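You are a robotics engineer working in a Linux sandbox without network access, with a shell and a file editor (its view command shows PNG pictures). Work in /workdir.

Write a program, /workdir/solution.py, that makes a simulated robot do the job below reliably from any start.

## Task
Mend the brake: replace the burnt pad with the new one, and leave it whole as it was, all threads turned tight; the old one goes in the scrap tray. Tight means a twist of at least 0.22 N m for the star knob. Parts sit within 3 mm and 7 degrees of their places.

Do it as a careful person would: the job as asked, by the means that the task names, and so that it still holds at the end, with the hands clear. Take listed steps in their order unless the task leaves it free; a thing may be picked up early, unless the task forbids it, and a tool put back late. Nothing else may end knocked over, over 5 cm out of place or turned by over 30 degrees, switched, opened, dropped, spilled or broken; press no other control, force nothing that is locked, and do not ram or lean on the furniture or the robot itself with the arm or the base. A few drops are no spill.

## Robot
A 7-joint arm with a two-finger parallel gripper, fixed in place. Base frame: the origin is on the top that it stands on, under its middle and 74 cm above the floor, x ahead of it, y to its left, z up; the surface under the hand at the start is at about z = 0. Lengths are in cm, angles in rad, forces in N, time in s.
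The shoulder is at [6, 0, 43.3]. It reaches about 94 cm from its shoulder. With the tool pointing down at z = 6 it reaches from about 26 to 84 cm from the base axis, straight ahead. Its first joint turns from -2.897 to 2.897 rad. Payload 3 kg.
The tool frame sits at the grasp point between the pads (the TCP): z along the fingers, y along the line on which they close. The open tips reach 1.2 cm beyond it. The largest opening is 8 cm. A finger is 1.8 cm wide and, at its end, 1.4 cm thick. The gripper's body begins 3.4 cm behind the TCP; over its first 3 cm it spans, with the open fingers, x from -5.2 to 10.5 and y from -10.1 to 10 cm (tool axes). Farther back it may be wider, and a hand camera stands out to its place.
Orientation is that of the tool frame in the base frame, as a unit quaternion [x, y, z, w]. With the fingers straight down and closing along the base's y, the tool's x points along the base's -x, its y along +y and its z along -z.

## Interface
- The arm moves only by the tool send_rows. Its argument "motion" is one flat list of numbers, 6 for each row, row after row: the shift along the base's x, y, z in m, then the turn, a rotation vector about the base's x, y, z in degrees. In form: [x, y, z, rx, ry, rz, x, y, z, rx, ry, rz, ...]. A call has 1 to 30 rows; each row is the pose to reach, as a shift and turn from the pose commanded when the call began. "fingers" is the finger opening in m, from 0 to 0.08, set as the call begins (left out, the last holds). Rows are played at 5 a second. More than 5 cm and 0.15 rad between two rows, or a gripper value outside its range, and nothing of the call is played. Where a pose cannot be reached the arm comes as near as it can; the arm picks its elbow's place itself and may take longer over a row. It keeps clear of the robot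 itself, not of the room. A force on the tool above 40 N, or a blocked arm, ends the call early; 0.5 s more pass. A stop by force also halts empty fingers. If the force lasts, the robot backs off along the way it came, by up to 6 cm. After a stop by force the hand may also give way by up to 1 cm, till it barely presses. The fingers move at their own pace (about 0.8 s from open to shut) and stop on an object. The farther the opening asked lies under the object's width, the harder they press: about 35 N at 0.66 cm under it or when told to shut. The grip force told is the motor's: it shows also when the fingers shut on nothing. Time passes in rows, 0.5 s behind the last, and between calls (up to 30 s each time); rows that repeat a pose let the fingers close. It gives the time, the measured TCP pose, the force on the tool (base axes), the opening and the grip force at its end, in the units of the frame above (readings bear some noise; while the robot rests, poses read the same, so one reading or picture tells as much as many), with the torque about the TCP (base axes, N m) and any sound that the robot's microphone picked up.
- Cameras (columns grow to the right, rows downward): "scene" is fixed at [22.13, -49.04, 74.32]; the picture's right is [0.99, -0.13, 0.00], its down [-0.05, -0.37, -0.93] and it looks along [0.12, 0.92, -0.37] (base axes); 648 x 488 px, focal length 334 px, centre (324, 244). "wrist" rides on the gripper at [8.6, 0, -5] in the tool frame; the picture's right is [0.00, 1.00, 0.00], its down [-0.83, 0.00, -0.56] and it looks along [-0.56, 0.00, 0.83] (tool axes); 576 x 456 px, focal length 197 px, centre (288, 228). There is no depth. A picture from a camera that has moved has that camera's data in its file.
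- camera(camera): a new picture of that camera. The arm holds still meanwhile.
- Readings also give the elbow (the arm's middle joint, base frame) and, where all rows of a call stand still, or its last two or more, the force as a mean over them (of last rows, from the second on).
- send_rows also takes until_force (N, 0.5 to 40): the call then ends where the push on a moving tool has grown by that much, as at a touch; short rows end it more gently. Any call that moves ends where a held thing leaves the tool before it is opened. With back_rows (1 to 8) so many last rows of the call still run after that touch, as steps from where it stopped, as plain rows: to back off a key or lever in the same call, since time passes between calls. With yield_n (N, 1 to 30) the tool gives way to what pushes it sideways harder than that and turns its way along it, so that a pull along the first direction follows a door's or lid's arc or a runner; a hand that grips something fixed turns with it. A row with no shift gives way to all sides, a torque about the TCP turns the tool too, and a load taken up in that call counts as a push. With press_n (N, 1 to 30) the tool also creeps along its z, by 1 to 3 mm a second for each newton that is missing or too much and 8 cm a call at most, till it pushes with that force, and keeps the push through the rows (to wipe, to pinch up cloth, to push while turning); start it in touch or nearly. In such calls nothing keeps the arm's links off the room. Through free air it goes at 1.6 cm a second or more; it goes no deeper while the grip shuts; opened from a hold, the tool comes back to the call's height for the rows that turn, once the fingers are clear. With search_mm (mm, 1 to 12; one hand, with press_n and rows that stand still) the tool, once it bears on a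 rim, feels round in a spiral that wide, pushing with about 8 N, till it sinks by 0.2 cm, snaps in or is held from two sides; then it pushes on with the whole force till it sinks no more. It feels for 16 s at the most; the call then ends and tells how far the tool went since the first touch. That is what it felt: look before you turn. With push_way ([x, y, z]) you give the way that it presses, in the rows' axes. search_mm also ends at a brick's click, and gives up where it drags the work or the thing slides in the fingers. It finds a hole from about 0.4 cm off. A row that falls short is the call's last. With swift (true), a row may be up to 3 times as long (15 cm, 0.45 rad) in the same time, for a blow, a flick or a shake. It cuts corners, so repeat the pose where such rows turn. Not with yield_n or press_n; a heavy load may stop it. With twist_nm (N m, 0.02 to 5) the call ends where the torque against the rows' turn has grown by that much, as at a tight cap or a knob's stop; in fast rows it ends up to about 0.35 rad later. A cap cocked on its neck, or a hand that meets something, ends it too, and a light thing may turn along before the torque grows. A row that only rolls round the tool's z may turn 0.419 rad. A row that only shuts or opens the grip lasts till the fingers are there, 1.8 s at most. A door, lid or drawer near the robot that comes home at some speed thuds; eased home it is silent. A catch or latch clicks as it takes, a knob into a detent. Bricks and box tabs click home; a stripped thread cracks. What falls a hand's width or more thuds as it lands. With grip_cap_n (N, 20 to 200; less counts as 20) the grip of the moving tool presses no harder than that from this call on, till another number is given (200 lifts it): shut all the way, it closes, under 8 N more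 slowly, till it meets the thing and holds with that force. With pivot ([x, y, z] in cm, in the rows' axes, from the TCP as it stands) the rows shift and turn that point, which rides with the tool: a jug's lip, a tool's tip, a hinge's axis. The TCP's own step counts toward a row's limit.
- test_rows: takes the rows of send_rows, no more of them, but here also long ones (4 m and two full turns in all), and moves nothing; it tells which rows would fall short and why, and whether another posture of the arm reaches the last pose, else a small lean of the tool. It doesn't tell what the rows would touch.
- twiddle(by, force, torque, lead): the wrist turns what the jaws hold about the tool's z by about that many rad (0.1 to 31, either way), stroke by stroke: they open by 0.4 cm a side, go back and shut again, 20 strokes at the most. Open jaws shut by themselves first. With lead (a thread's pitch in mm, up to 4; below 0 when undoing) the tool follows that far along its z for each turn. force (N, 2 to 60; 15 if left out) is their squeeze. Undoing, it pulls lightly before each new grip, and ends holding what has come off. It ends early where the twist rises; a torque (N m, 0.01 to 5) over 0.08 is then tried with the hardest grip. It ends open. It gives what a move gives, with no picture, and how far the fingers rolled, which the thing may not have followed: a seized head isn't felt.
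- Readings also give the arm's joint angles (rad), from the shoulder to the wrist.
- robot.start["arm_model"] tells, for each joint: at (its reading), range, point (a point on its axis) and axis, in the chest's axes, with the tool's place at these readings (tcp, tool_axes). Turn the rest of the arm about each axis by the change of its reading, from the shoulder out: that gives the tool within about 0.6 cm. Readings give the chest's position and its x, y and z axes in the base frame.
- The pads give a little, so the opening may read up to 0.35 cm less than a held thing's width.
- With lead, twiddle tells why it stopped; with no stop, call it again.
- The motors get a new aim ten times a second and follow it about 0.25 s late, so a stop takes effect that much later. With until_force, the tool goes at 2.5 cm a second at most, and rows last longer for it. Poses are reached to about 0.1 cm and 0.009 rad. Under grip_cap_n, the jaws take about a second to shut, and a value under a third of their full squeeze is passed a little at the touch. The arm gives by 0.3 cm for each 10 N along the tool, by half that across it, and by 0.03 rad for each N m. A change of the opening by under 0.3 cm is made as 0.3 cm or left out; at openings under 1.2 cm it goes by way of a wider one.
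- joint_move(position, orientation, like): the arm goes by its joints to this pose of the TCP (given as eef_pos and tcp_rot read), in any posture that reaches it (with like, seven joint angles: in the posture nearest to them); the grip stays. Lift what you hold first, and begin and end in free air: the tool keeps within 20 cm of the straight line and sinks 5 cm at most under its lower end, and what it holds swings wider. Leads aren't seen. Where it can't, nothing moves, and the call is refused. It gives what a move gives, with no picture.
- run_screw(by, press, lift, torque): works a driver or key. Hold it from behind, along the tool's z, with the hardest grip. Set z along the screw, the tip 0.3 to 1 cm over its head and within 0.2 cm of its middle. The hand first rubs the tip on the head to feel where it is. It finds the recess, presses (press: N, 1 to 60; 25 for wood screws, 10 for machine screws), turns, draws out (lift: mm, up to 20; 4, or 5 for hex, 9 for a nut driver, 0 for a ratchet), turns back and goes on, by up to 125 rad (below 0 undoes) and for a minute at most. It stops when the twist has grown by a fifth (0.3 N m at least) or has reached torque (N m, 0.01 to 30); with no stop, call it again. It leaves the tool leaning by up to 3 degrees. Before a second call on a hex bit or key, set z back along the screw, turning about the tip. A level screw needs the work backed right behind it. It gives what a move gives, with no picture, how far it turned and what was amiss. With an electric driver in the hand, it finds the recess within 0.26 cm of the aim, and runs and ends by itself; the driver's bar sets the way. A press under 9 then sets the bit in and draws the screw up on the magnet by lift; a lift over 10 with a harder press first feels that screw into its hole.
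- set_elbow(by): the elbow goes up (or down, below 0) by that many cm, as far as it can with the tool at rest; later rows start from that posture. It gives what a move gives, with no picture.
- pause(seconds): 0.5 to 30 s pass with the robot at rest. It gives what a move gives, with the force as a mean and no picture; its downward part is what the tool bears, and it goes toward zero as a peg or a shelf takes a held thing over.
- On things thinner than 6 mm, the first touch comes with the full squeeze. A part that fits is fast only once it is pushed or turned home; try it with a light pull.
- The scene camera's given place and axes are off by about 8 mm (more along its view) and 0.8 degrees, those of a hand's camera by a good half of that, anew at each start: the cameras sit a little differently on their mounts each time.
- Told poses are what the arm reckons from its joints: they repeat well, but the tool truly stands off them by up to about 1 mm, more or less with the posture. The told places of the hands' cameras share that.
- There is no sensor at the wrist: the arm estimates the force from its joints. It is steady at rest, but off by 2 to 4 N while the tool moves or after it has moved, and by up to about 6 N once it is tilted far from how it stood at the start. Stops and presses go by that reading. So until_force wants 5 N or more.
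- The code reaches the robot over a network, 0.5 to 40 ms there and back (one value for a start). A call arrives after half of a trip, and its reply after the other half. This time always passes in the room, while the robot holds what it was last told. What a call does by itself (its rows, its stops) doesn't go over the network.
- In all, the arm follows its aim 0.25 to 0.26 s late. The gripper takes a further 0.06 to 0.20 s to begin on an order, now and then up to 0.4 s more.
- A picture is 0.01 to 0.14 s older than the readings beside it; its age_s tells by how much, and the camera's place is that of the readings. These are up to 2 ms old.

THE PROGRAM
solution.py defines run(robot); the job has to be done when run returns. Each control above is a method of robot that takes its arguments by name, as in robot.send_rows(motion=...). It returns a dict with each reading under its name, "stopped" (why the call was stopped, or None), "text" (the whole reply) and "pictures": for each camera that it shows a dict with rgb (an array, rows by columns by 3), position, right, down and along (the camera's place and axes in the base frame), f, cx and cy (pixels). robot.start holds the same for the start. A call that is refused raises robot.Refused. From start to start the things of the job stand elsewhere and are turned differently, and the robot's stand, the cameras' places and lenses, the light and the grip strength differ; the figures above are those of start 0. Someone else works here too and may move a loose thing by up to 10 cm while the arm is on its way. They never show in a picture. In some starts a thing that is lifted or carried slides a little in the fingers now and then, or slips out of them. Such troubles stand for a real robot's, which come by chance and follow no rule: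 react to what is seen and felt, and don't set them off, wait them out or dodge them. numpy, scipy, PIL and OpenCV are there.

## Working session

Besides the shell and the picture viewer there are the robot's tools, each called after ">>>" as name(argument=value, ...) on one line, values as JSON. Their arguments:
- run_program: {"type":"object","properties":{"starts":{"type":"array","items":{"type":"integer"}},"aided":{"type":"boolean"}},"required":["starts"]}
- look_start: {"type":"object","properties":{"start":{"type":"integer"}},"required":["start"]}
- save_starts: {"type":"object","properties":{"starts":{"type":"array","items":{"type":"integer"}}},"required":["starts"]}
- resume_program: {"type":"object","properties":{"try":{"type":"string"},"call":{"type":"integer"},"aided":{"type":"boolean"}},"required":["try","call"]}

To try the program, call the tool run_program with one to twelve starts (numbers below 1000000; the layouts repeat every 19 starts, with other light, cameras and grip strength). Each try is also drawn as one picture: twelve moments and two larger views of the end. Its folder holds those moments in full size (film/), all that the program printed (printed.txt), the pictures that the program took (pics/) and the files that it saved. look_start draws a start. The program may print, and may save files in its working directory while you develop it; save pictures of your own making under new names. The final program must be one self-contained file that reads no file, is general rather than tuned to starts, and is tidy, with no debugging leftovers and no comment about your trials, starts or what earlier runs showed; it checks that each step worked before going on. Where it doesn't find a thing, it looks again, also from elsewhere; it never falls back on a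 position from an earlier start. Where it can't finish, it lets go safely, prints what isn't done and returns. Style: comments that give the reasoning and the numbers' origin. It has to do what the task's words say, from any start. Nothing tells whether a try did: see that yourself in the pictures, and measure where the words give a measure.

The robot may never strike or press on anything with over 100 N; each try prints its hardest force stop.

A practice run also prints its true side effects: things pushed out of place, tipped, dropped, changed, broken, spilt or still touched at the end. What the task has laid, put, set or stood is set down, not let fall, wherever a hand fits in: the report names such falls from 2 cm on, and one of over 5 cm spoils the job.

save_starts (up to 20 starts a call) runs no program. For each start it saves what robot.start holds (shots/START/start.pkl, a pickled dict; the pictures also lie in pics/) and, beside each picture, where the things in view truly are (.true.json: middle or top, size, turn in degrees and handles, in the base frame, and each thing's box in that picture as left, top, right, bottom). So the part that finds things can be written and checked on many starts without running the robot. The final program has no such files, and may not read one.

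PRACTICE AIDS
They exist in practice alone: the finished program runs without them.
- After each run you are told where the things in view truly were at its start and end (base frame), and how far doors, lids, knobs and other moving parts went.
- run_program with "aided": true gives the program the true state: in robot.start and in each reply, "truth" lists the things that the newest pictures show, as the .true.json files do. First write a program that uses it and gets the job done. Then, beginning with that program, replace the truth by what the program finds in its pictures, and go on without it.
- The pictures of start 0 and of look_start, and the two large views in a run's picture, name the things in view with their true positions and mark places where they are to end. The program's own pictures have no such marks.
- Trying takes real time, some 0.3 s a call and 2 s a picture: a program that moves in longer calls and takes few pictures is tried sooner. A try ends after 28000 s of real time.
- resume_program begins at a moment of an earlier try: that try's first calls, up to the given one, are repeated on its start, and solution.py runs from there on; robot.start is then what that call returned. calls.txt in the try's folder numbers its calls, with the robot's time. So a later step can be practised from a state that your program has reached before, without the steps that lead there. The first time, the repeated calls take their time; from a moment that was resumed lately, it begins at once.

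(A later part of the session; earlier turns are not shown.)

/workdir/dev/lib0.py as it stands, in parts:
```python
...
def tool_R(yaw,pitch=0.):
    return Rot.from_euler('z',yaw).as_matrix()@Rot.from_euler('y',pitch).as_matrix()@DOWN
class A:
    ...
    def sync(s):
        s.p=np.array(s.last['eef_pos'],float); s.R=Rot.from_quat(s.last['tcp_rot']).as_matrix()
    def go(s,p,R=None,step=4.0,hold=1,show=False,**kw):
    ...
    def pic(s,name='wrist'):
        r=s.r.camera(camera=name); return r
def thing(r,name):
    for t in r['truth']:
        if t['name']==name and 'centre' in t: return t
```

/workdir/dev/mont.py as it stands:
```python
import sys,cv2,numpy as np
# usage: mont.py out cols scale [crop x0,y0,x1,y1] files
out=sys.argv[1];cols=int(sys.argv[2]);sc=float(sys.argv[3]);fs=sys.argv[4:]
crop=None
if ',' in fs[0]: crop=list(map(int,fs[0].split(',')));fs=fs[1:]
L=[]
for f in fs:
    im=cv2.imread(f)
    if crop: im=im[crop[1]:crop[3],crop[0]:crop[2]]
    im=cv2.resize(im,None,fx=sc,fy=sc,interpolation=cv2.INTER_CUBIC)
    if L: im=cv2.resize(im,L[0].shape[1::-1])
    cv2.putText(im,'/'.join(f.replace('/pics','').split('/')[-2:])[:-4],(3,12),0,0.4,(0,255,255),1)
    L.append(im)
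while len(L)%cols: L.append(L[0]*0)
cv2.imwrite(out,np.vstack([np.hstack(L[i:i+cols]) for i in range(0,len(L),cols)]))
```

View /tmp/a.png

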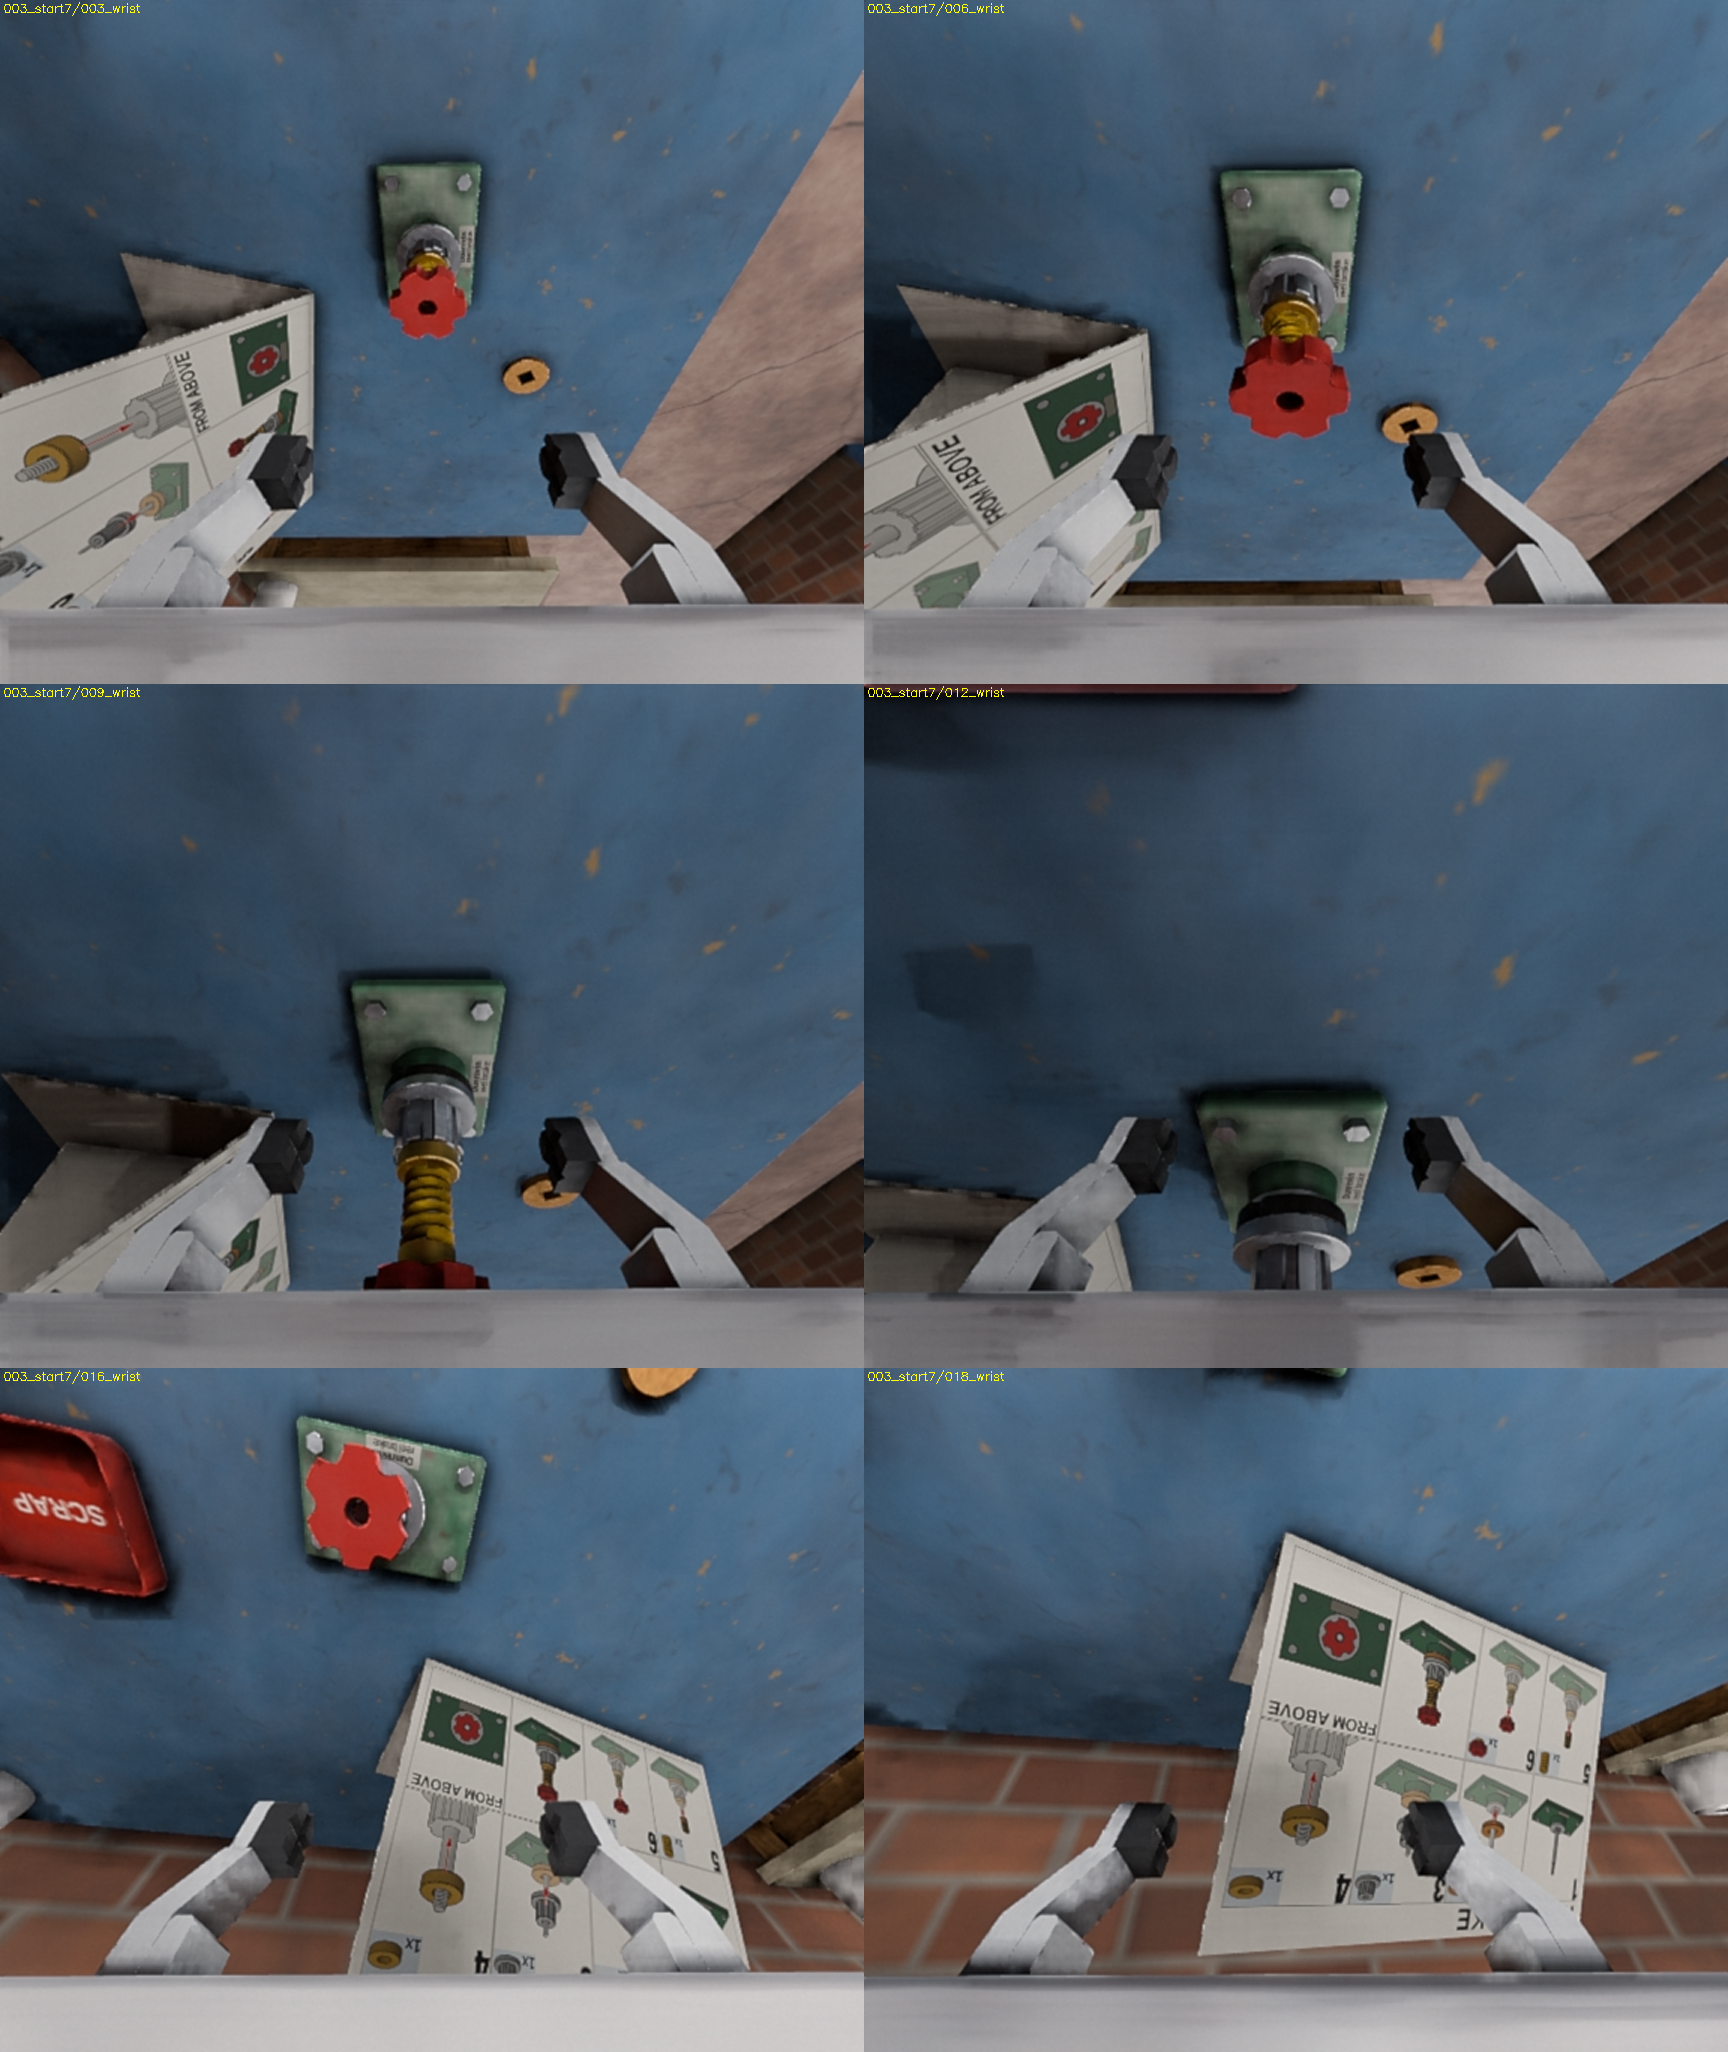

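```bash
cd /workdir; cat > dev/e2.py <<'E'
def run(robot):
    a=A(robot)
    c=robot.start['pictures']['scene']
    print({k:v for k,v in c.items() if k!='rgb'})
    al=np.array(c['along']); az=np.arctan2(al[1],al[0])
    P=np.array(c['position'])+28*al+np.array(c['down'])*6
    # tool z along camera down, tool y along the view
    z=np.array(c['down']); 
    for sg in (1,):
        y=al*sg; x=np.cross(y,z)
        R=np.c_[x,y,z]
        R=Rot.from_matrix(R).as_matrix()
        print(P,R, az)
    a.go([40,30,40])
    a.go(P,tool_R(az+np.pi/2)); a.pic('scene')
    R0=tool_R(az+np.pi/2)
    y=al*np.sign(R0[:,1]@al); R=Rot.from_matrix(np.c_[np.cross(y,z),y,z]).as_matrix()
    a.go(P,R); a.pic('scene'); print(a.last['text'])
    a.go(P,R@Rot.from_euler('z',-np.pi/2).as_matrix()); a.pic('scene'); print(a.last['text'])
    a.go(P,R)
    a.go([50,25,35],tool_R(np.radians(-55)+np.pi/2*0))
    yaw=np.radians(-58)
    # leaflet face
    a.go([64,30,30],tool_R(np.radians(-50),-0.3)); a.pic()
    a.go([68,36,28],tool_R(np.radians(-50),-0.3)); a.pic()
E
cat dev/lib0.py dev/e2.py > solution.py
```

```text
(no output)
```

>>> run_program(starts=[7], aided=true)

```text
start 7: the program ran to its end; ended at 18 s after 13 calls; force stops 0; side effects: none; picture: runs/004_start7/film.png
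truly, at the start (base frame, cm): new pad middle [49.6, 45.4, 0.5], turned 165.0 degrees; brake hub middle [46.3, 24.4, 5.6], turned -135.0 degrees; brass thrust ring middle [46.3, 24.4, 7.7], turned -135.0 degrees; yellow spring middle [46.3, 24.4, 9.8], turned -135.0 degrees; star knob middle [46.3, 24.4, 12.6], turned -135.0 degrees; burnt pad middle [46.3, 24.4, 3.4], turned -135.0 degrees; scrap tray top [30.4, 2.1, 0.3], turned 45.0 degrees; scrap tray middle [30.4, 2.1, 1.5], turned -135.0 degrees
truly, at the end (base frame, cm): new pad middle [49.6, 45.4, 0.5], turned 165.0 degrees; brake hub middle [46.3, 24.4, 5.6], turned -135.0 degrees; brass thrust ring middle [46.3, 24.4, 7.7], turned -135.0 degrees; yellow spring middle [46.3, 24.4, 9.8], turned -135.0 degrees; star knob middle [46.3, 24.4, 12.6], turned -135.0 degrees; burnt pad middle [46.3, 24.4, 3.4], turned -135.0 degrees; scrap tray top [30.4, 2.1, 0.3], turned 45.0 degrees; leaflet middle [81.8, 21.8, 13.3], turned -148.0 degrees
{'position': array([22.37, 64.29, 58.04]), 'right': array([-0.8864, -0.463 ,  0.    ]), 'down': array([-0.2951,  0.5649, -0.7706]), 'along': array([ 0.3567, -0.683 , -0.6373]), 'f': 322.7, 'cx': 324.0, 'cy': 244.0, 'age_s': 0.045}
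[30.587  48.5554 35.572 ] [[ 8.86376859e-01  3.56724405e-01 -2.95099581e-01]
 [ 4.62964427e-01 -6.83046729e-01  5.64899199e-01]
 [-5.34727925e-05 -6.37334187e-01 -7.70587524e-01]] -1.0895038318579147
go [40. 30. 40.] -> [39.98, 30.03, 39.98] [-0.1, -0.7, 0.9] 8.02 None
go [30.59 48.56 35.57] -> [30.57, 48.56, 35.48] [0.7, -1.3, 0.7] 8.02 None
go [30.59 48.56 35.57] -> [30.62, 48.53, 35.57] [-0.4, -2.0, 1.9] 8.02 None
time: 6.1
eef_pos: [30.62, 48.53, 35.57]
tcp_rot: [-0.227, 0.913, 0.329, -0.08]
contact_force: [-0.4, -2.0, 1.9]
wrist_torque: [-0.19, -0.15, -0.17]
gripper_width: 8.02
gripper_force: 0.0
joint angles: [0.367, 0.01, 0.634, 2.358, 1.051, 0.684, -0.304]
elbow: [10.79, 7.09, 74.8]
joints allow a turn about the tool's z of: [2.269, -3.316]
chest position: [0.0, -0.0, 43.29]
chest axes: [[1.0, 0.0, 0.0], [0.0, 1.0, 0.0], [0.0, 0.0, 1.0]]
go [30.59 48.56 35.57] -> [30.6, 48.56, 35.55] [-0.4, -1.8, 1.0] 8.02 None
time: 9.3
eef_pos: [30.6, 48.56, 35.55]
tcp_rot: [0.804, -0.488, -0.291, -0.176]
contact_force: [-0.4, -1.8, 1.0]
wrist_torque: [-0.04, -0.2, -0.17]
gripper_width: 8.02
gripper_force: 0.0
joint angles: [0.367, 0.012, 0.634, 2.358, 1.052, 0.686, -1.869]
elbow: [10.79, 7.09, 74.8]
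joints allow a turn about the tool's z of: [3.84, -1.745]
chest position: [0.0, -0.0, 43.29]
chest axes: [[1.0, 0.0, 0.0], [0.0, 1.0, 0.0], [0.0, 0.0, 1.0]]
go [30.59 48.56 35.57] -> [30.62, 48.6, 35.55] [0.5, -3.3, 0.8] 8.02 None
go [50. 25. 35.] -> [50.04, 24.93, 34.96] [-1.5, -1.2, 0.4] 8.02 None
go [64. 30. 30.] -> [63.99, 30.0, 29.99] [-0.3, -1.1, 0.6] 8.02 None
go [68. 36. 28.] -> [67.95, 36.0, 27.91] [-0.8, -2.2, 0.5] 8.02 None
```

```bash
cd /workdir; ls runs/004_start7/pics/*.png; python3 - <<'E'
import cv2,json,numpy as np,glob
from scipy.spatial.transform import Rotation as Rot
fs=sorted(glob.glob('runs/004_start7/pics/*scene.png'))[2:4]
out=[]
for f,q,p,ax in zip(fs,([-0.227, 0.913, 0.329, -0.08],[0.804, -0.488, -0.291, -0.176]),([30.62, 48.53, 35.57],[30.6, 48.56, 35.55]),(0,1)):
    c=json.load(open(f[:-3]+'json'));im=cv2.imread(f)
    R=Rot.from_quat(q).as_matrix()
    s=30
    u,v=np.meshgrid(np.arange(-13*s,13*s)/s,np.arange(-20*s,3*s)/s)
    P=np.array(p)+u[...,None]*R[:,ax]+v[...,None]*R[:,2]-np.array(c['position'])
    z=P@c['along'];x=P@c['right']/z*c['f']+c['cx'];y=P@c['down']/z*c['f']+c['cy']
    o=cv2.remap(im,x.astype('f'),y.astype('f'),cv2.INTER_CUBIC)
    for k in range(-12,13,2):
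        cv2.line(o,((k+13)*s,0),((k+13)*s,o.shape[0]),(0,255,0) if k==0 else (0,120,0),1);cv2.putText(o,str(k),((k+13)*s,12),0,.4,(0,255,255))
    for k in range(-20,3,2):
        cv2.line(o,(0,(k+20)*s),(o.shape[1],(k+20)*s),(0,255,0) if k==0 else (0,120,0),1);cv2.putText(o,str(k),(0,(k+20)*s),0,.4,(0,255,255))
    out.append(o)
cv2.imwrite('/tmp/a.png',np.hstack(out))
fs=sorted(glob.glob('runs/004_start7/pics/*wrist.png'))[-2:]
cv2.imwrite('/tmp/b.png',np.hstack([cv2.resize(cv2.imread(f)[::-1,::-1][100:],None,fx=1.6,fy=1.6,interpolation=cv2.INTER_CUBIC) for f in fs]))
E
```

```text
runs/004_start7/pics/000_scene.png
runs/004_start7/pics/000_wrist.png
runs/004_start7/pics/003_scene.png
runs/004_start7/pics/005_scene.png
runs/004_start7/pics/007_scene.png
runs/004_start7/pics/012_wrist.png
runs/004_start7/pics/014_wrist.png
```

View /tmp/a.png

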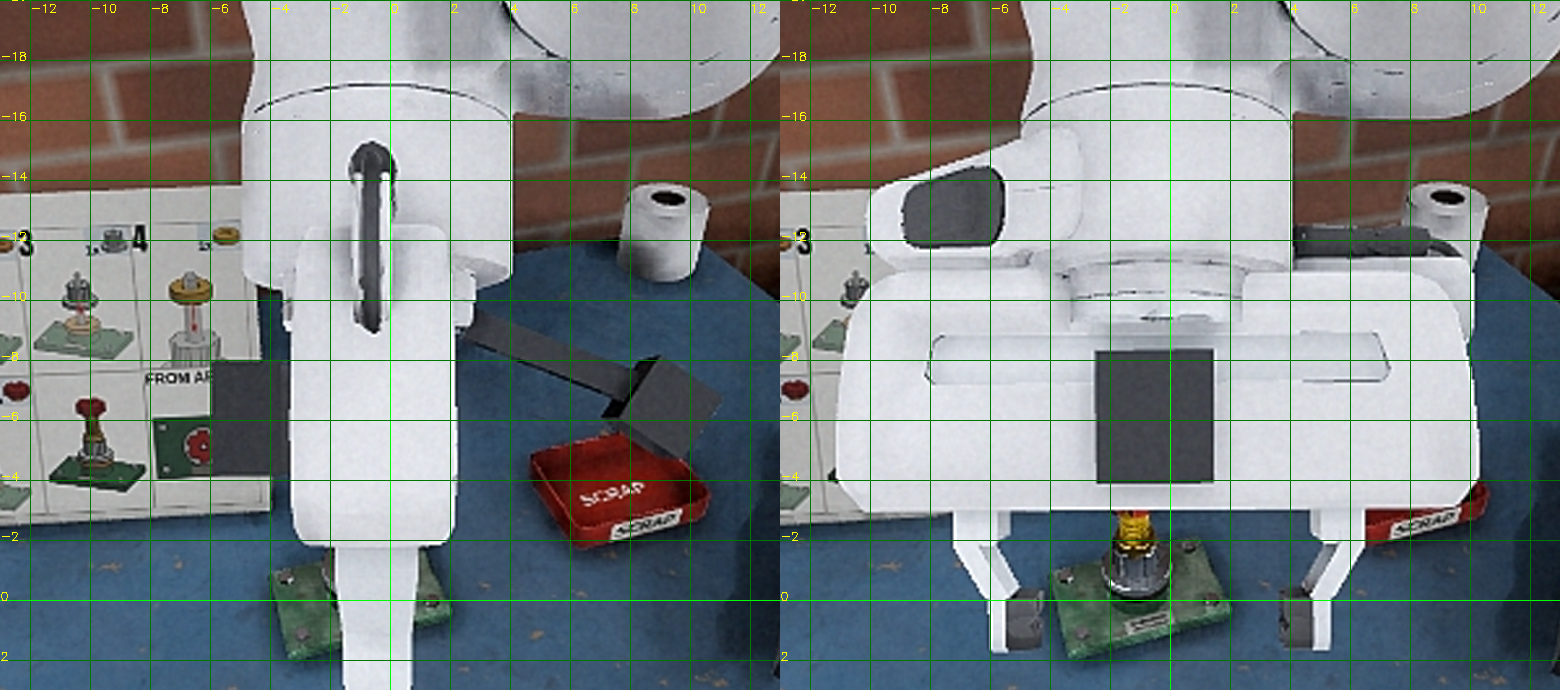

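View /tmp/b.png

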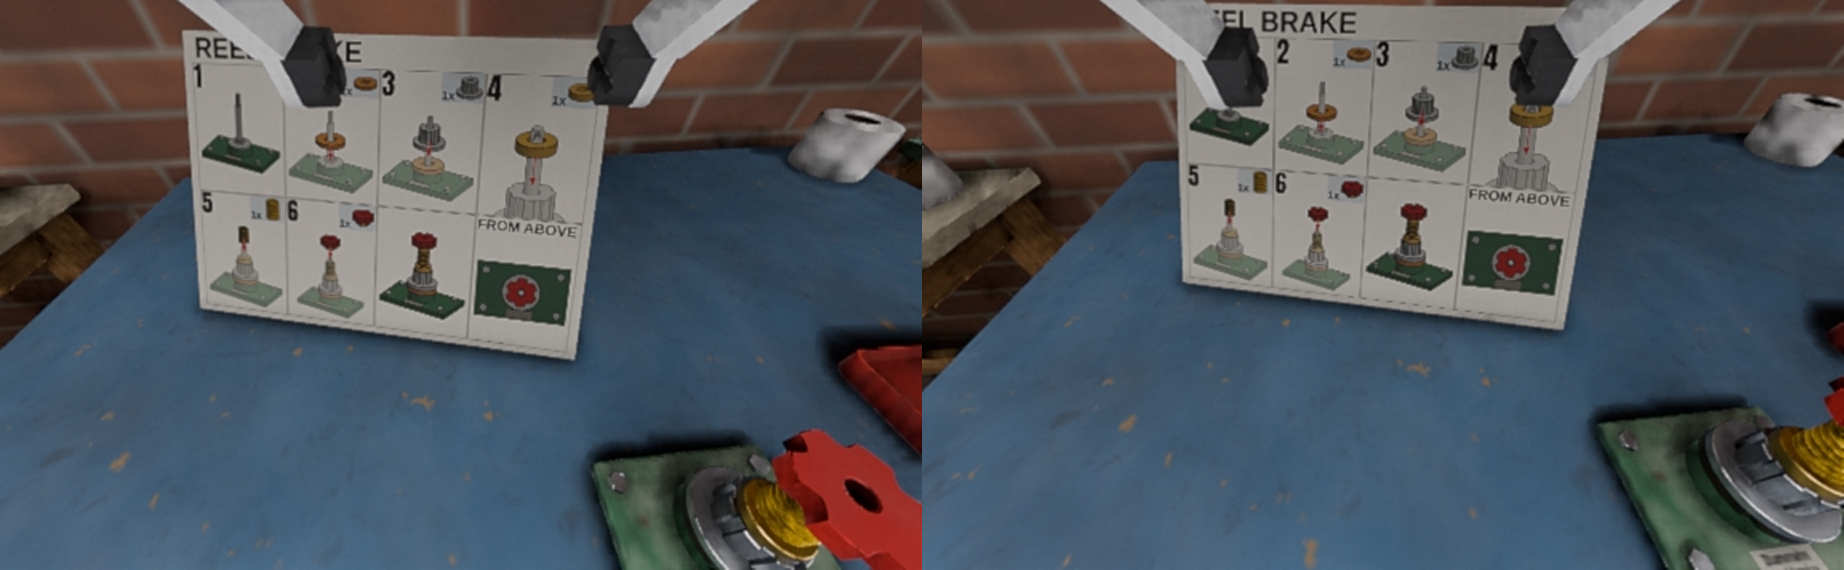

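```bash
cd /workdir; cat >> dev/lib0.py <<'E'
def tr(r,*names):
    for t in r['truth']:
        if 'centre' in t and (not names or any(n in t['name'] for n in names)): print('   T',t['name'],t['centre'],t['yaw'],t['tilt'],t['foot_top_z'])
def brief(r):
    print(' | '.join(l for l in r['text'].split('\n') if not l.startswith(('chest','elbow','joints allow','truth'))))
E
cat > dev/e3.py <<'E'
def run(robot):
    a=A(robot)
    b=np.array(thing(robot.start,'brake hub')['centre'])
    yaw=np.radians(45)
    a.go([b[0],b[1],25],tool_R(yaw+np.radians(0)))
    a.go([b[0],b[1],13.4],fingers=0.065); a.pic()
    r=robot.twiddle(by=-3,force=30,lead=-2); brief(r); tr(r,'knob','spring'); a.pic()
    for i in range(4):
        r=robot.twiddle(by=-12,force=20,lead=-2); brief(r); tr(a.pic(),'knob','spring')
        if r['gripper_force']>3: break
    a.last=r;a.sync()
    a.go(a.p+[0,0,5]); tr(a.pic(),'knob')
E
cat dev/lib0.py dev/e3.py > solution.py
```

```text
(no output)
```

>>> run_program(starts=[7], aided=true)

```text
start 7: the program ran to its end; ended at 197 s after 13 calls; force stops 0; side effects: brk knob is still touched; picture: runs/005_start7/film.png
truly, at the start (base frame, cm): new pad middle [49.6, 45.4, 0.5], turned 165.0 degrees; brake hub middle [46.3, 24.4, 5.6], turned -135.0 degrees; brass thrust ring middle [46.3, 24.4, 7.7], turned -135.0 degrees; yellow spring middle [46.3, 24.4, 9.8], turned -135.0 degrees; star knob middle [46.3, 24.4, 12.6], turned -135.0 degrees; burnt pad middle [46.3, 24.4, 3.4], turned -135.0 degrees; scrap tray top [30.4, 2.1, 0.3], turned 45.0 degrees; scrap tray middle [30.4, 2.1, 1.5], turned -135.0 degrees
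truly, at the end (base frame, cm): new pad middle [49.6, 45.4, 0.5], turned 165.0 degrees; brake hub middle [46.3, 24.4, 5.6], turned -135.0 degrees; brass thrust ring middle [46.3, 24.4, 7.8], turned -135.0 degrees; yellow spring middle [46.3, 24.4, 9.8], turned -135.0 degrees; star knob middle [46.3, 24.4, 19.0], turned -96.0 degrees; burnt pad middle [46.3, 24.4, 3.5], turned -135.0 degrees; scrap tray top [30.4, 2.1, 0.3], turned 45.0 degrees; scrap tray middle [30.4, 2.1, 1.5], turned -135.0 degrees; leaflet middle [81.8, 21.8, 13.3], turned -148.0 degrees
go [46.3 24.4 25. ] -> [46.31, 24.43, 24.97] [-0.2, -2.4, 0.7] 8.02 None
go [46.3 24.4 13.4] -> [46.3, 24.37, 13.35] [0.0, 0.1, 1.3] 6.5 None
time: 14.0 | eef_pos: [46.26, 24.33, 13.46] | tcp_rot: [0.949, 0.315, -0.002, -0.006] | contact_force: [1.1, -1.2, 1.0] | mean force: [1.05, -0.96, 0.37] | wrist_torque: [0.1, 0.1, -0.06] | gripper_width: 7.11 | gripper_force: 0.1 | joint angles: [-0.288, 0.571, 0.695, 2.396, -0.892, 0.445, -2.615] | fingers rolled: -3.002 | strokes: 2
   T yellow spring [46.3, 24.4, 9.8] -135.0 0 [8.2, 11.4]
   T star knob [46.3, 24.4, 12.7] 37.0 0 [11.5, 14.0]
time: 77.1 | eef_pos: [46.3, 24.34, 13.84] | tcp_rot: [0.999, 0.041, -0.008, 0.005] | contact_force: [0.7, -1.5, -0.1] | mean force: [0.59, -1.65, -0.21] | wrist_torque: [-0.05, -0.06, -0.05] | gripper_width: 7.11 | gripper_force: 0.1 | joint angles: [-0.232, 0.536, 0.658, 2.398, -0.813, 0.45, -2.103] | fingers rolled: -12.008 | strokes: 5
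   T yellow spring [46.3, 24.4, 9.8] -135.0 0 [8.2, 11.4]
   T star knob [46.3, 24.4, 13.0] 4.0 0 [11.7, 14.2]
time: 142.7 | eef_pos: [46.28, 24.36, 14.21] | tcp_rot: [0.971, -0.237, -0.005, 0.008] | contact_force: [0.6, -1.4, 1.8] | mean force: [0.59, -1.3, 1.84] | wrist_torque: [0.2, -0.04, -0.18] | gripper_width: 7.11 | gripper_force: 0.1 | joint angles: [-0.124, 0.482, 0.565, 2.417, -0.689, 0.412, -1.623] | fingers rolled: -12.008 | strokes: 5
   T yellow spring [46.3, 24.4, 9.8] -135.0 0 [8.2, 11.4]
   T star knob [46.3, 24.4, 13.3] -27.0 0 [12.0, 14.5]
time: 195.3 | eef_pos: [46.3, 24.4, 15.04] | tcp_rot: [0.747, 0.665, -0.004, 0.007] | contact_force: [-0.5, -1.0, 0.2] | wrist_torque: [0.18, -0.1, -0.16] | gripper_width: 4.71 | gripper_force: 17.4 | joint angles: [-0.456, 0.616, 0.878, 2.389, -1.011, 0.572, -3.346] | fingers rolled: -11.345 | strokes: 5 | stopped: it has come off its thread and is still held
   T yellow spring [46.3, 24.4, 9.8] -135.0 0 [8.2, 11.4]
   T star knob [46.3, 24.4, 14.0] -96.0 1 [12.7, 15.3]
go [46.3  24.4  20.04] -> [46.28, 24.41, 20.03] [1.6, 0.0, -0.5] 4.71 None
   T star knob [46.3, 24.4, 19.0] -96.0 1 [17.7, 20.3]
```

```bash
cd /workdir; cat runs/005_start7/calls.txt; ls runs/005_start7/pics/*.png; python3 dev/mont.py /tmp/a.png 2 2.4 130,130,450,420 $(ls runs/005_start7/pics/*wrist.png | sed -n '2p;$p')
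```

```text
1 2.1 s send_rows
2 3.5 s send_rows
3 3.5 s camera
4 14.0 s twiddle
5 14.1 s camera
6 77.1 s twiddle
7 77.1 s camera
8 142.7 s twiddle
9 142.7 s camera
10 195.3 s twiddle
11 195.3 s camera
12 196.5 s send_rows
13 196.5 s camera
runs/005_start7/pics/000_scene.png
runs/005_start7/pics/000_wrist.png
runs/005_start7/pics/003_wrist.png
runs/005_start7/pics/006_wrist.png
runs/005_start7/pics/009_wrist.png
runs/005_start7/pics/012_wrist.png
runs/005_start7/pics/015_wrist.png
runs/005_start7/pics/017_wrist.png
```

View /tmp/a.png

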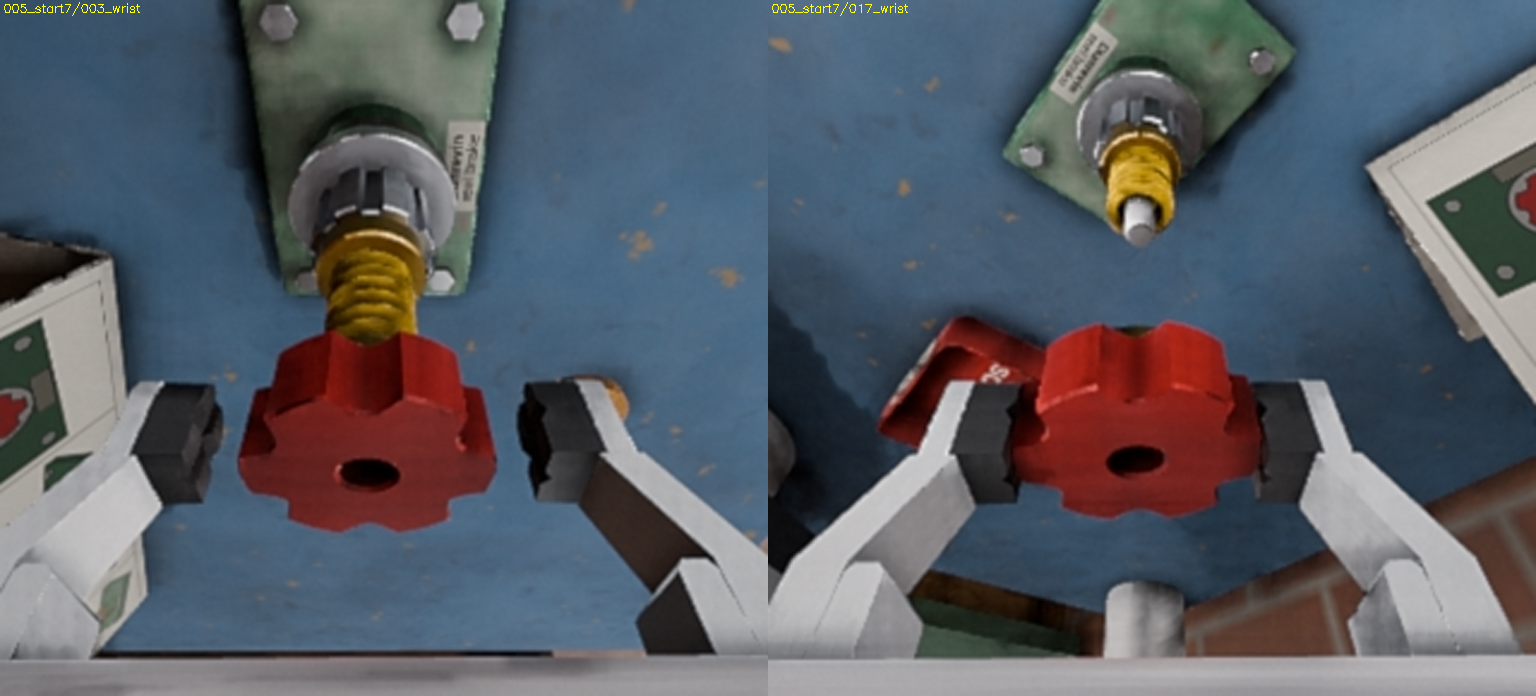

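```bash
cd /workdir; cat > dev/e4.py <<'E'
def run(robot):
    a=A.__new__(A); a.r=robot
    a.last=robot.pause(seconds=0.5); a.sync()
    b=np.array([46.3,24.4])
    yaw=np.radians(211)
    a.go([40,40,20],tool_R(np.radians(130)))
    a.go([40,40,4]); a.go([40,40,1.5],step=0.3,until_force=5); tr(a.pic(),'knob')
    a.go(a.p,fingers=0.065,hold=3); a.go(a.p+[0,0,18]); tr(a.pic(),'knob')
    a.go([*b,20],tool_R(yaw)); a.pic()
    a.go([*b,10.6],fingers=0.05); a.pic()
    a.go(a.p,fingers=0.0,grip_cap_n=20,hold=6); tr(a.pic(),'spring')
    a.go([*b,18],step=1); tr(a.pic(),'spring')
    a.go([33,33,18]); a.go([33,33,4]); a.go([33,33,1.5],step=0.3,until_force=5); tr(a.pic(),'spring')
    a.go(a.p,fingers=0.05,hold=3); a.go(a.p+[0,0,18]); tr(a.pic(),'spring')
    a.go([*b,16]); a.pic()
    u=np.array([np.cos(yaw),np.sin(yaw)])
    a.go([*(b-6*u),18]);a.pic()
    a.go([*(b+6*u),18]);a.go([*(b+6*u),11]);a.pic()
    a.go([*(b+6*u),18]);
    a.go([*b,18],tool_R(yaw,np.radians(45)),show=True); a.pic()
    a.go([*b,13]); a.pic()
    a.go([*b,8.3],step=0.5,until_force=6); a.pic(); a.pic('scene')
E
cat dev/lib0.py dev/e4.py > solution.py
```

```text
(no output)
```

>>> resume_program(try="005_start7", call=13, aided=true)

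```text
start 7: the program ran to its end; ended at 240 s after 38 calls; force stops 0; side effects: none; picture: runs/006_start7/film.png
truly, at the start (base frame, cm): new pad middle [49.6, 45.4, 0.5], turned 165.0 degrees; brake hub middle [46.3, 24.4, 5.6], turned -135.0 degrees; brass thrust ring middle [46.3, 24.4, 7.7], turned -135.0 degrees; yellow spring middle [46.3, 24.4, 9.8], turned -135.0 degrees; star knob middle [46.3, 24.4, 12.6], turned -135.0 degrees; burnt pad middle [46.3, 24.4, 3.4], turned -135.0 degrees; scrap tray top [30.4, 2.1, 0.3], turned 45.0 degrees; scrap tray middle [30.4, 2.1, 1.5], turned -135.0 degrees
truly, at the end (base frame, cm): new pad middle [49.6, 45.4, 0.5], turned 165.0 degrees; brake hub middle [46.3, 24.4, 5.6], turned -135.0 degrees; brass thrust ring middle [46.3, 24.4, 7.8], turned -135.0 degrees; yellow spring middle [33.1, 33.0, 1.6], turned -134.0 degrees; star knob middle [40.0, 40.1, 1.3], turned 130.0 degrees; burnt pad middle [46.3, 24.4, 3.5], turned -135.0 degrees; scrap tray top [30.4, 2.1, 0.3], turned 45.0 degrees; scrap tray middle [30.4, 2.1, 1.5], turned -135.0 degrees; leaflet middle [81.8, 21.8, 13.3], turned -148.0 degrees
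o [40. 40.  4.] -> [40.0, 40.01, 4.05] [0.5, -1.4, 0.1] 4.71 None
go [40.  40.   1.5] -> [39.99, 40.03, 2.28] [0.1, -1.1, 1.5] 4.71 stopped in row 8: the force on the tool changed by as much as was asked; the commanded pose now lies on the row's line, as far along as the tool got
   T star knob [40.0, 40.1, 1.3] 130.0 2 [-0.1, 2.6]
go [39.99 40.03  2.28] -> [39.99, 40.03, 2.27] [0.1, -0.6, 1.1] 6.5 None
go [39.99 40.03 20.28] -> [39.96, 40.0, 20.33] [0.8, -0.7, -0.5] 6.5 None
   T star knob [40.0, 40.1, 1.3] 130.0 0 [0.0, 2.5]
go [46.3 24.4 20. ] -> [46.35, 24.3, 20.0] [-0.2, -0.4, 0.9] 6.5 None
go [46.3 24.4 10.6] -> [46.27, 24.38, 10.62] [0.7, 0.3, 0.7] 5.02 None
go [46.3 24.4 10.6] -> [46.28, 24.36, 10.62] [1.2, 0.1, 0.7] 2.32 None
   T yellow spring [46.3, 24.4, 9.8] -135.0 0 [8.2, 11.4]
go [46.3 24.4 18. ] -> [46.3, 24.34, 17.97] [0.2, -1.0, -0.2] 2.32 None
   T yellow spring [46.3, 24.4, 17.2] -135.0 0 [15.6, 18.8]
go [33. 33. 18.] -> [32.98, 32.91, 18.03] [0.1, -1.2, 0.6] 2.32 None
go [33. 33.  4.] -> [33.04, 32.9, 3.98] [0.8, -1.4, 0.9] 2.32 None
go [33.  33.   1.5] -> [33.06, 32.95, 2.39] [0.3, -1.9, 0.8] 2.32 stopped in row 8: the force on the tool changed by as much as was asked; the commanded pose now lies on the row's line, as far along as the tool got
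   T yellow spring [33.1, 33.0, 1.6] -134.0 0 [0.0, 3.2]
go [33.06 32.95  2.39] -> [33.06, 32.95, 2.39] [0.6, -1.5, 0.4] 5.02 None
go [33.06 32.95 20.39] -> [32.98, 33.0, 20.43] [1.0, -1.4, 0.3] 5.02 None
   T yellow spring [33.1, 33.0, 1.6] -134.0 0 [0.0, 3.2]
go [46.3 24.4 16. ] -> [46.31, 24.42, 16.0] [0.5, -0.8, 1.9] 5.02 None
go [51.44 27.49 18.  ] -> [51.41, 27.48, 18.03] [-0.4, -2.5, 1.3] 5.02 None
go [41.16 21.31 18.  ] -> [41.1, 21.33, 18.02] [1.4, -2.1, 0.4] 5.02 None
go [41.16 21.31 11.  ] -> [41.06, 21.31, 11.03] [0.9, -1.1, 1.1] 5.02 None
go [41.16 21.31 18.  ] -> [41.13, 21.28, 17.99] [0.1, -0.7, 0.7] 5.02 None
time: 236.6
eef_pos: [46.26, 24.45, 18.03]
tcp_rot: [0.89, 0.248, 0.369, -0.101]
contact_force: [0.2, -1.3, 1.2]
wrist_torque: [-0.06, -0.13, -0.1]
gripper_width: 5.02
gripper_force: 0.1
joint angles: [-0.478, 0.466, 0.888, 2.503, -2.855, 0.461, -0.642]
elbow: [25.69, -2.99, 69.21]
joints allow a turn about the tool's z of: [4.014, -2.967]
chest position: [0.0, -0.0, 43.29]
chest axes: [[1.0, 0.0, 0.0], [0.0, 1.0, 0.0], [0.0, 0.0, 1.0]]
go [46.3 24.4 13. ] -> [46.23, 24.43, 13.02] [1.8, -1.2, 2.5] 5.02 None
go [46.3 24.4  8.3] -> [46.3, 24.4, 9.3] [2.1, -1.6, 1.2] 5.02 None
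```

```bash
cd /workdir; ls runs/006_start7/pics/*.png | tail -14 | xargs -n1 basename | tr '\n' ' '; python3 dev/mont.py /tmp/a.png 3 2.0 130,90,450,420 $(ls runs/006_start7/pics/*wrist.png | tail -6)
```

```text
027_wrist.png 029_wrist.png 031_wrist.png 033_wrist.png 036_wrist.png 040_wrist.png 043_wrist.png 045_wrist.png 048_wrist.png 051_wrist.png 054_wrist.png 056_wrist.png 058_wrist.png 059_scene.png 
```

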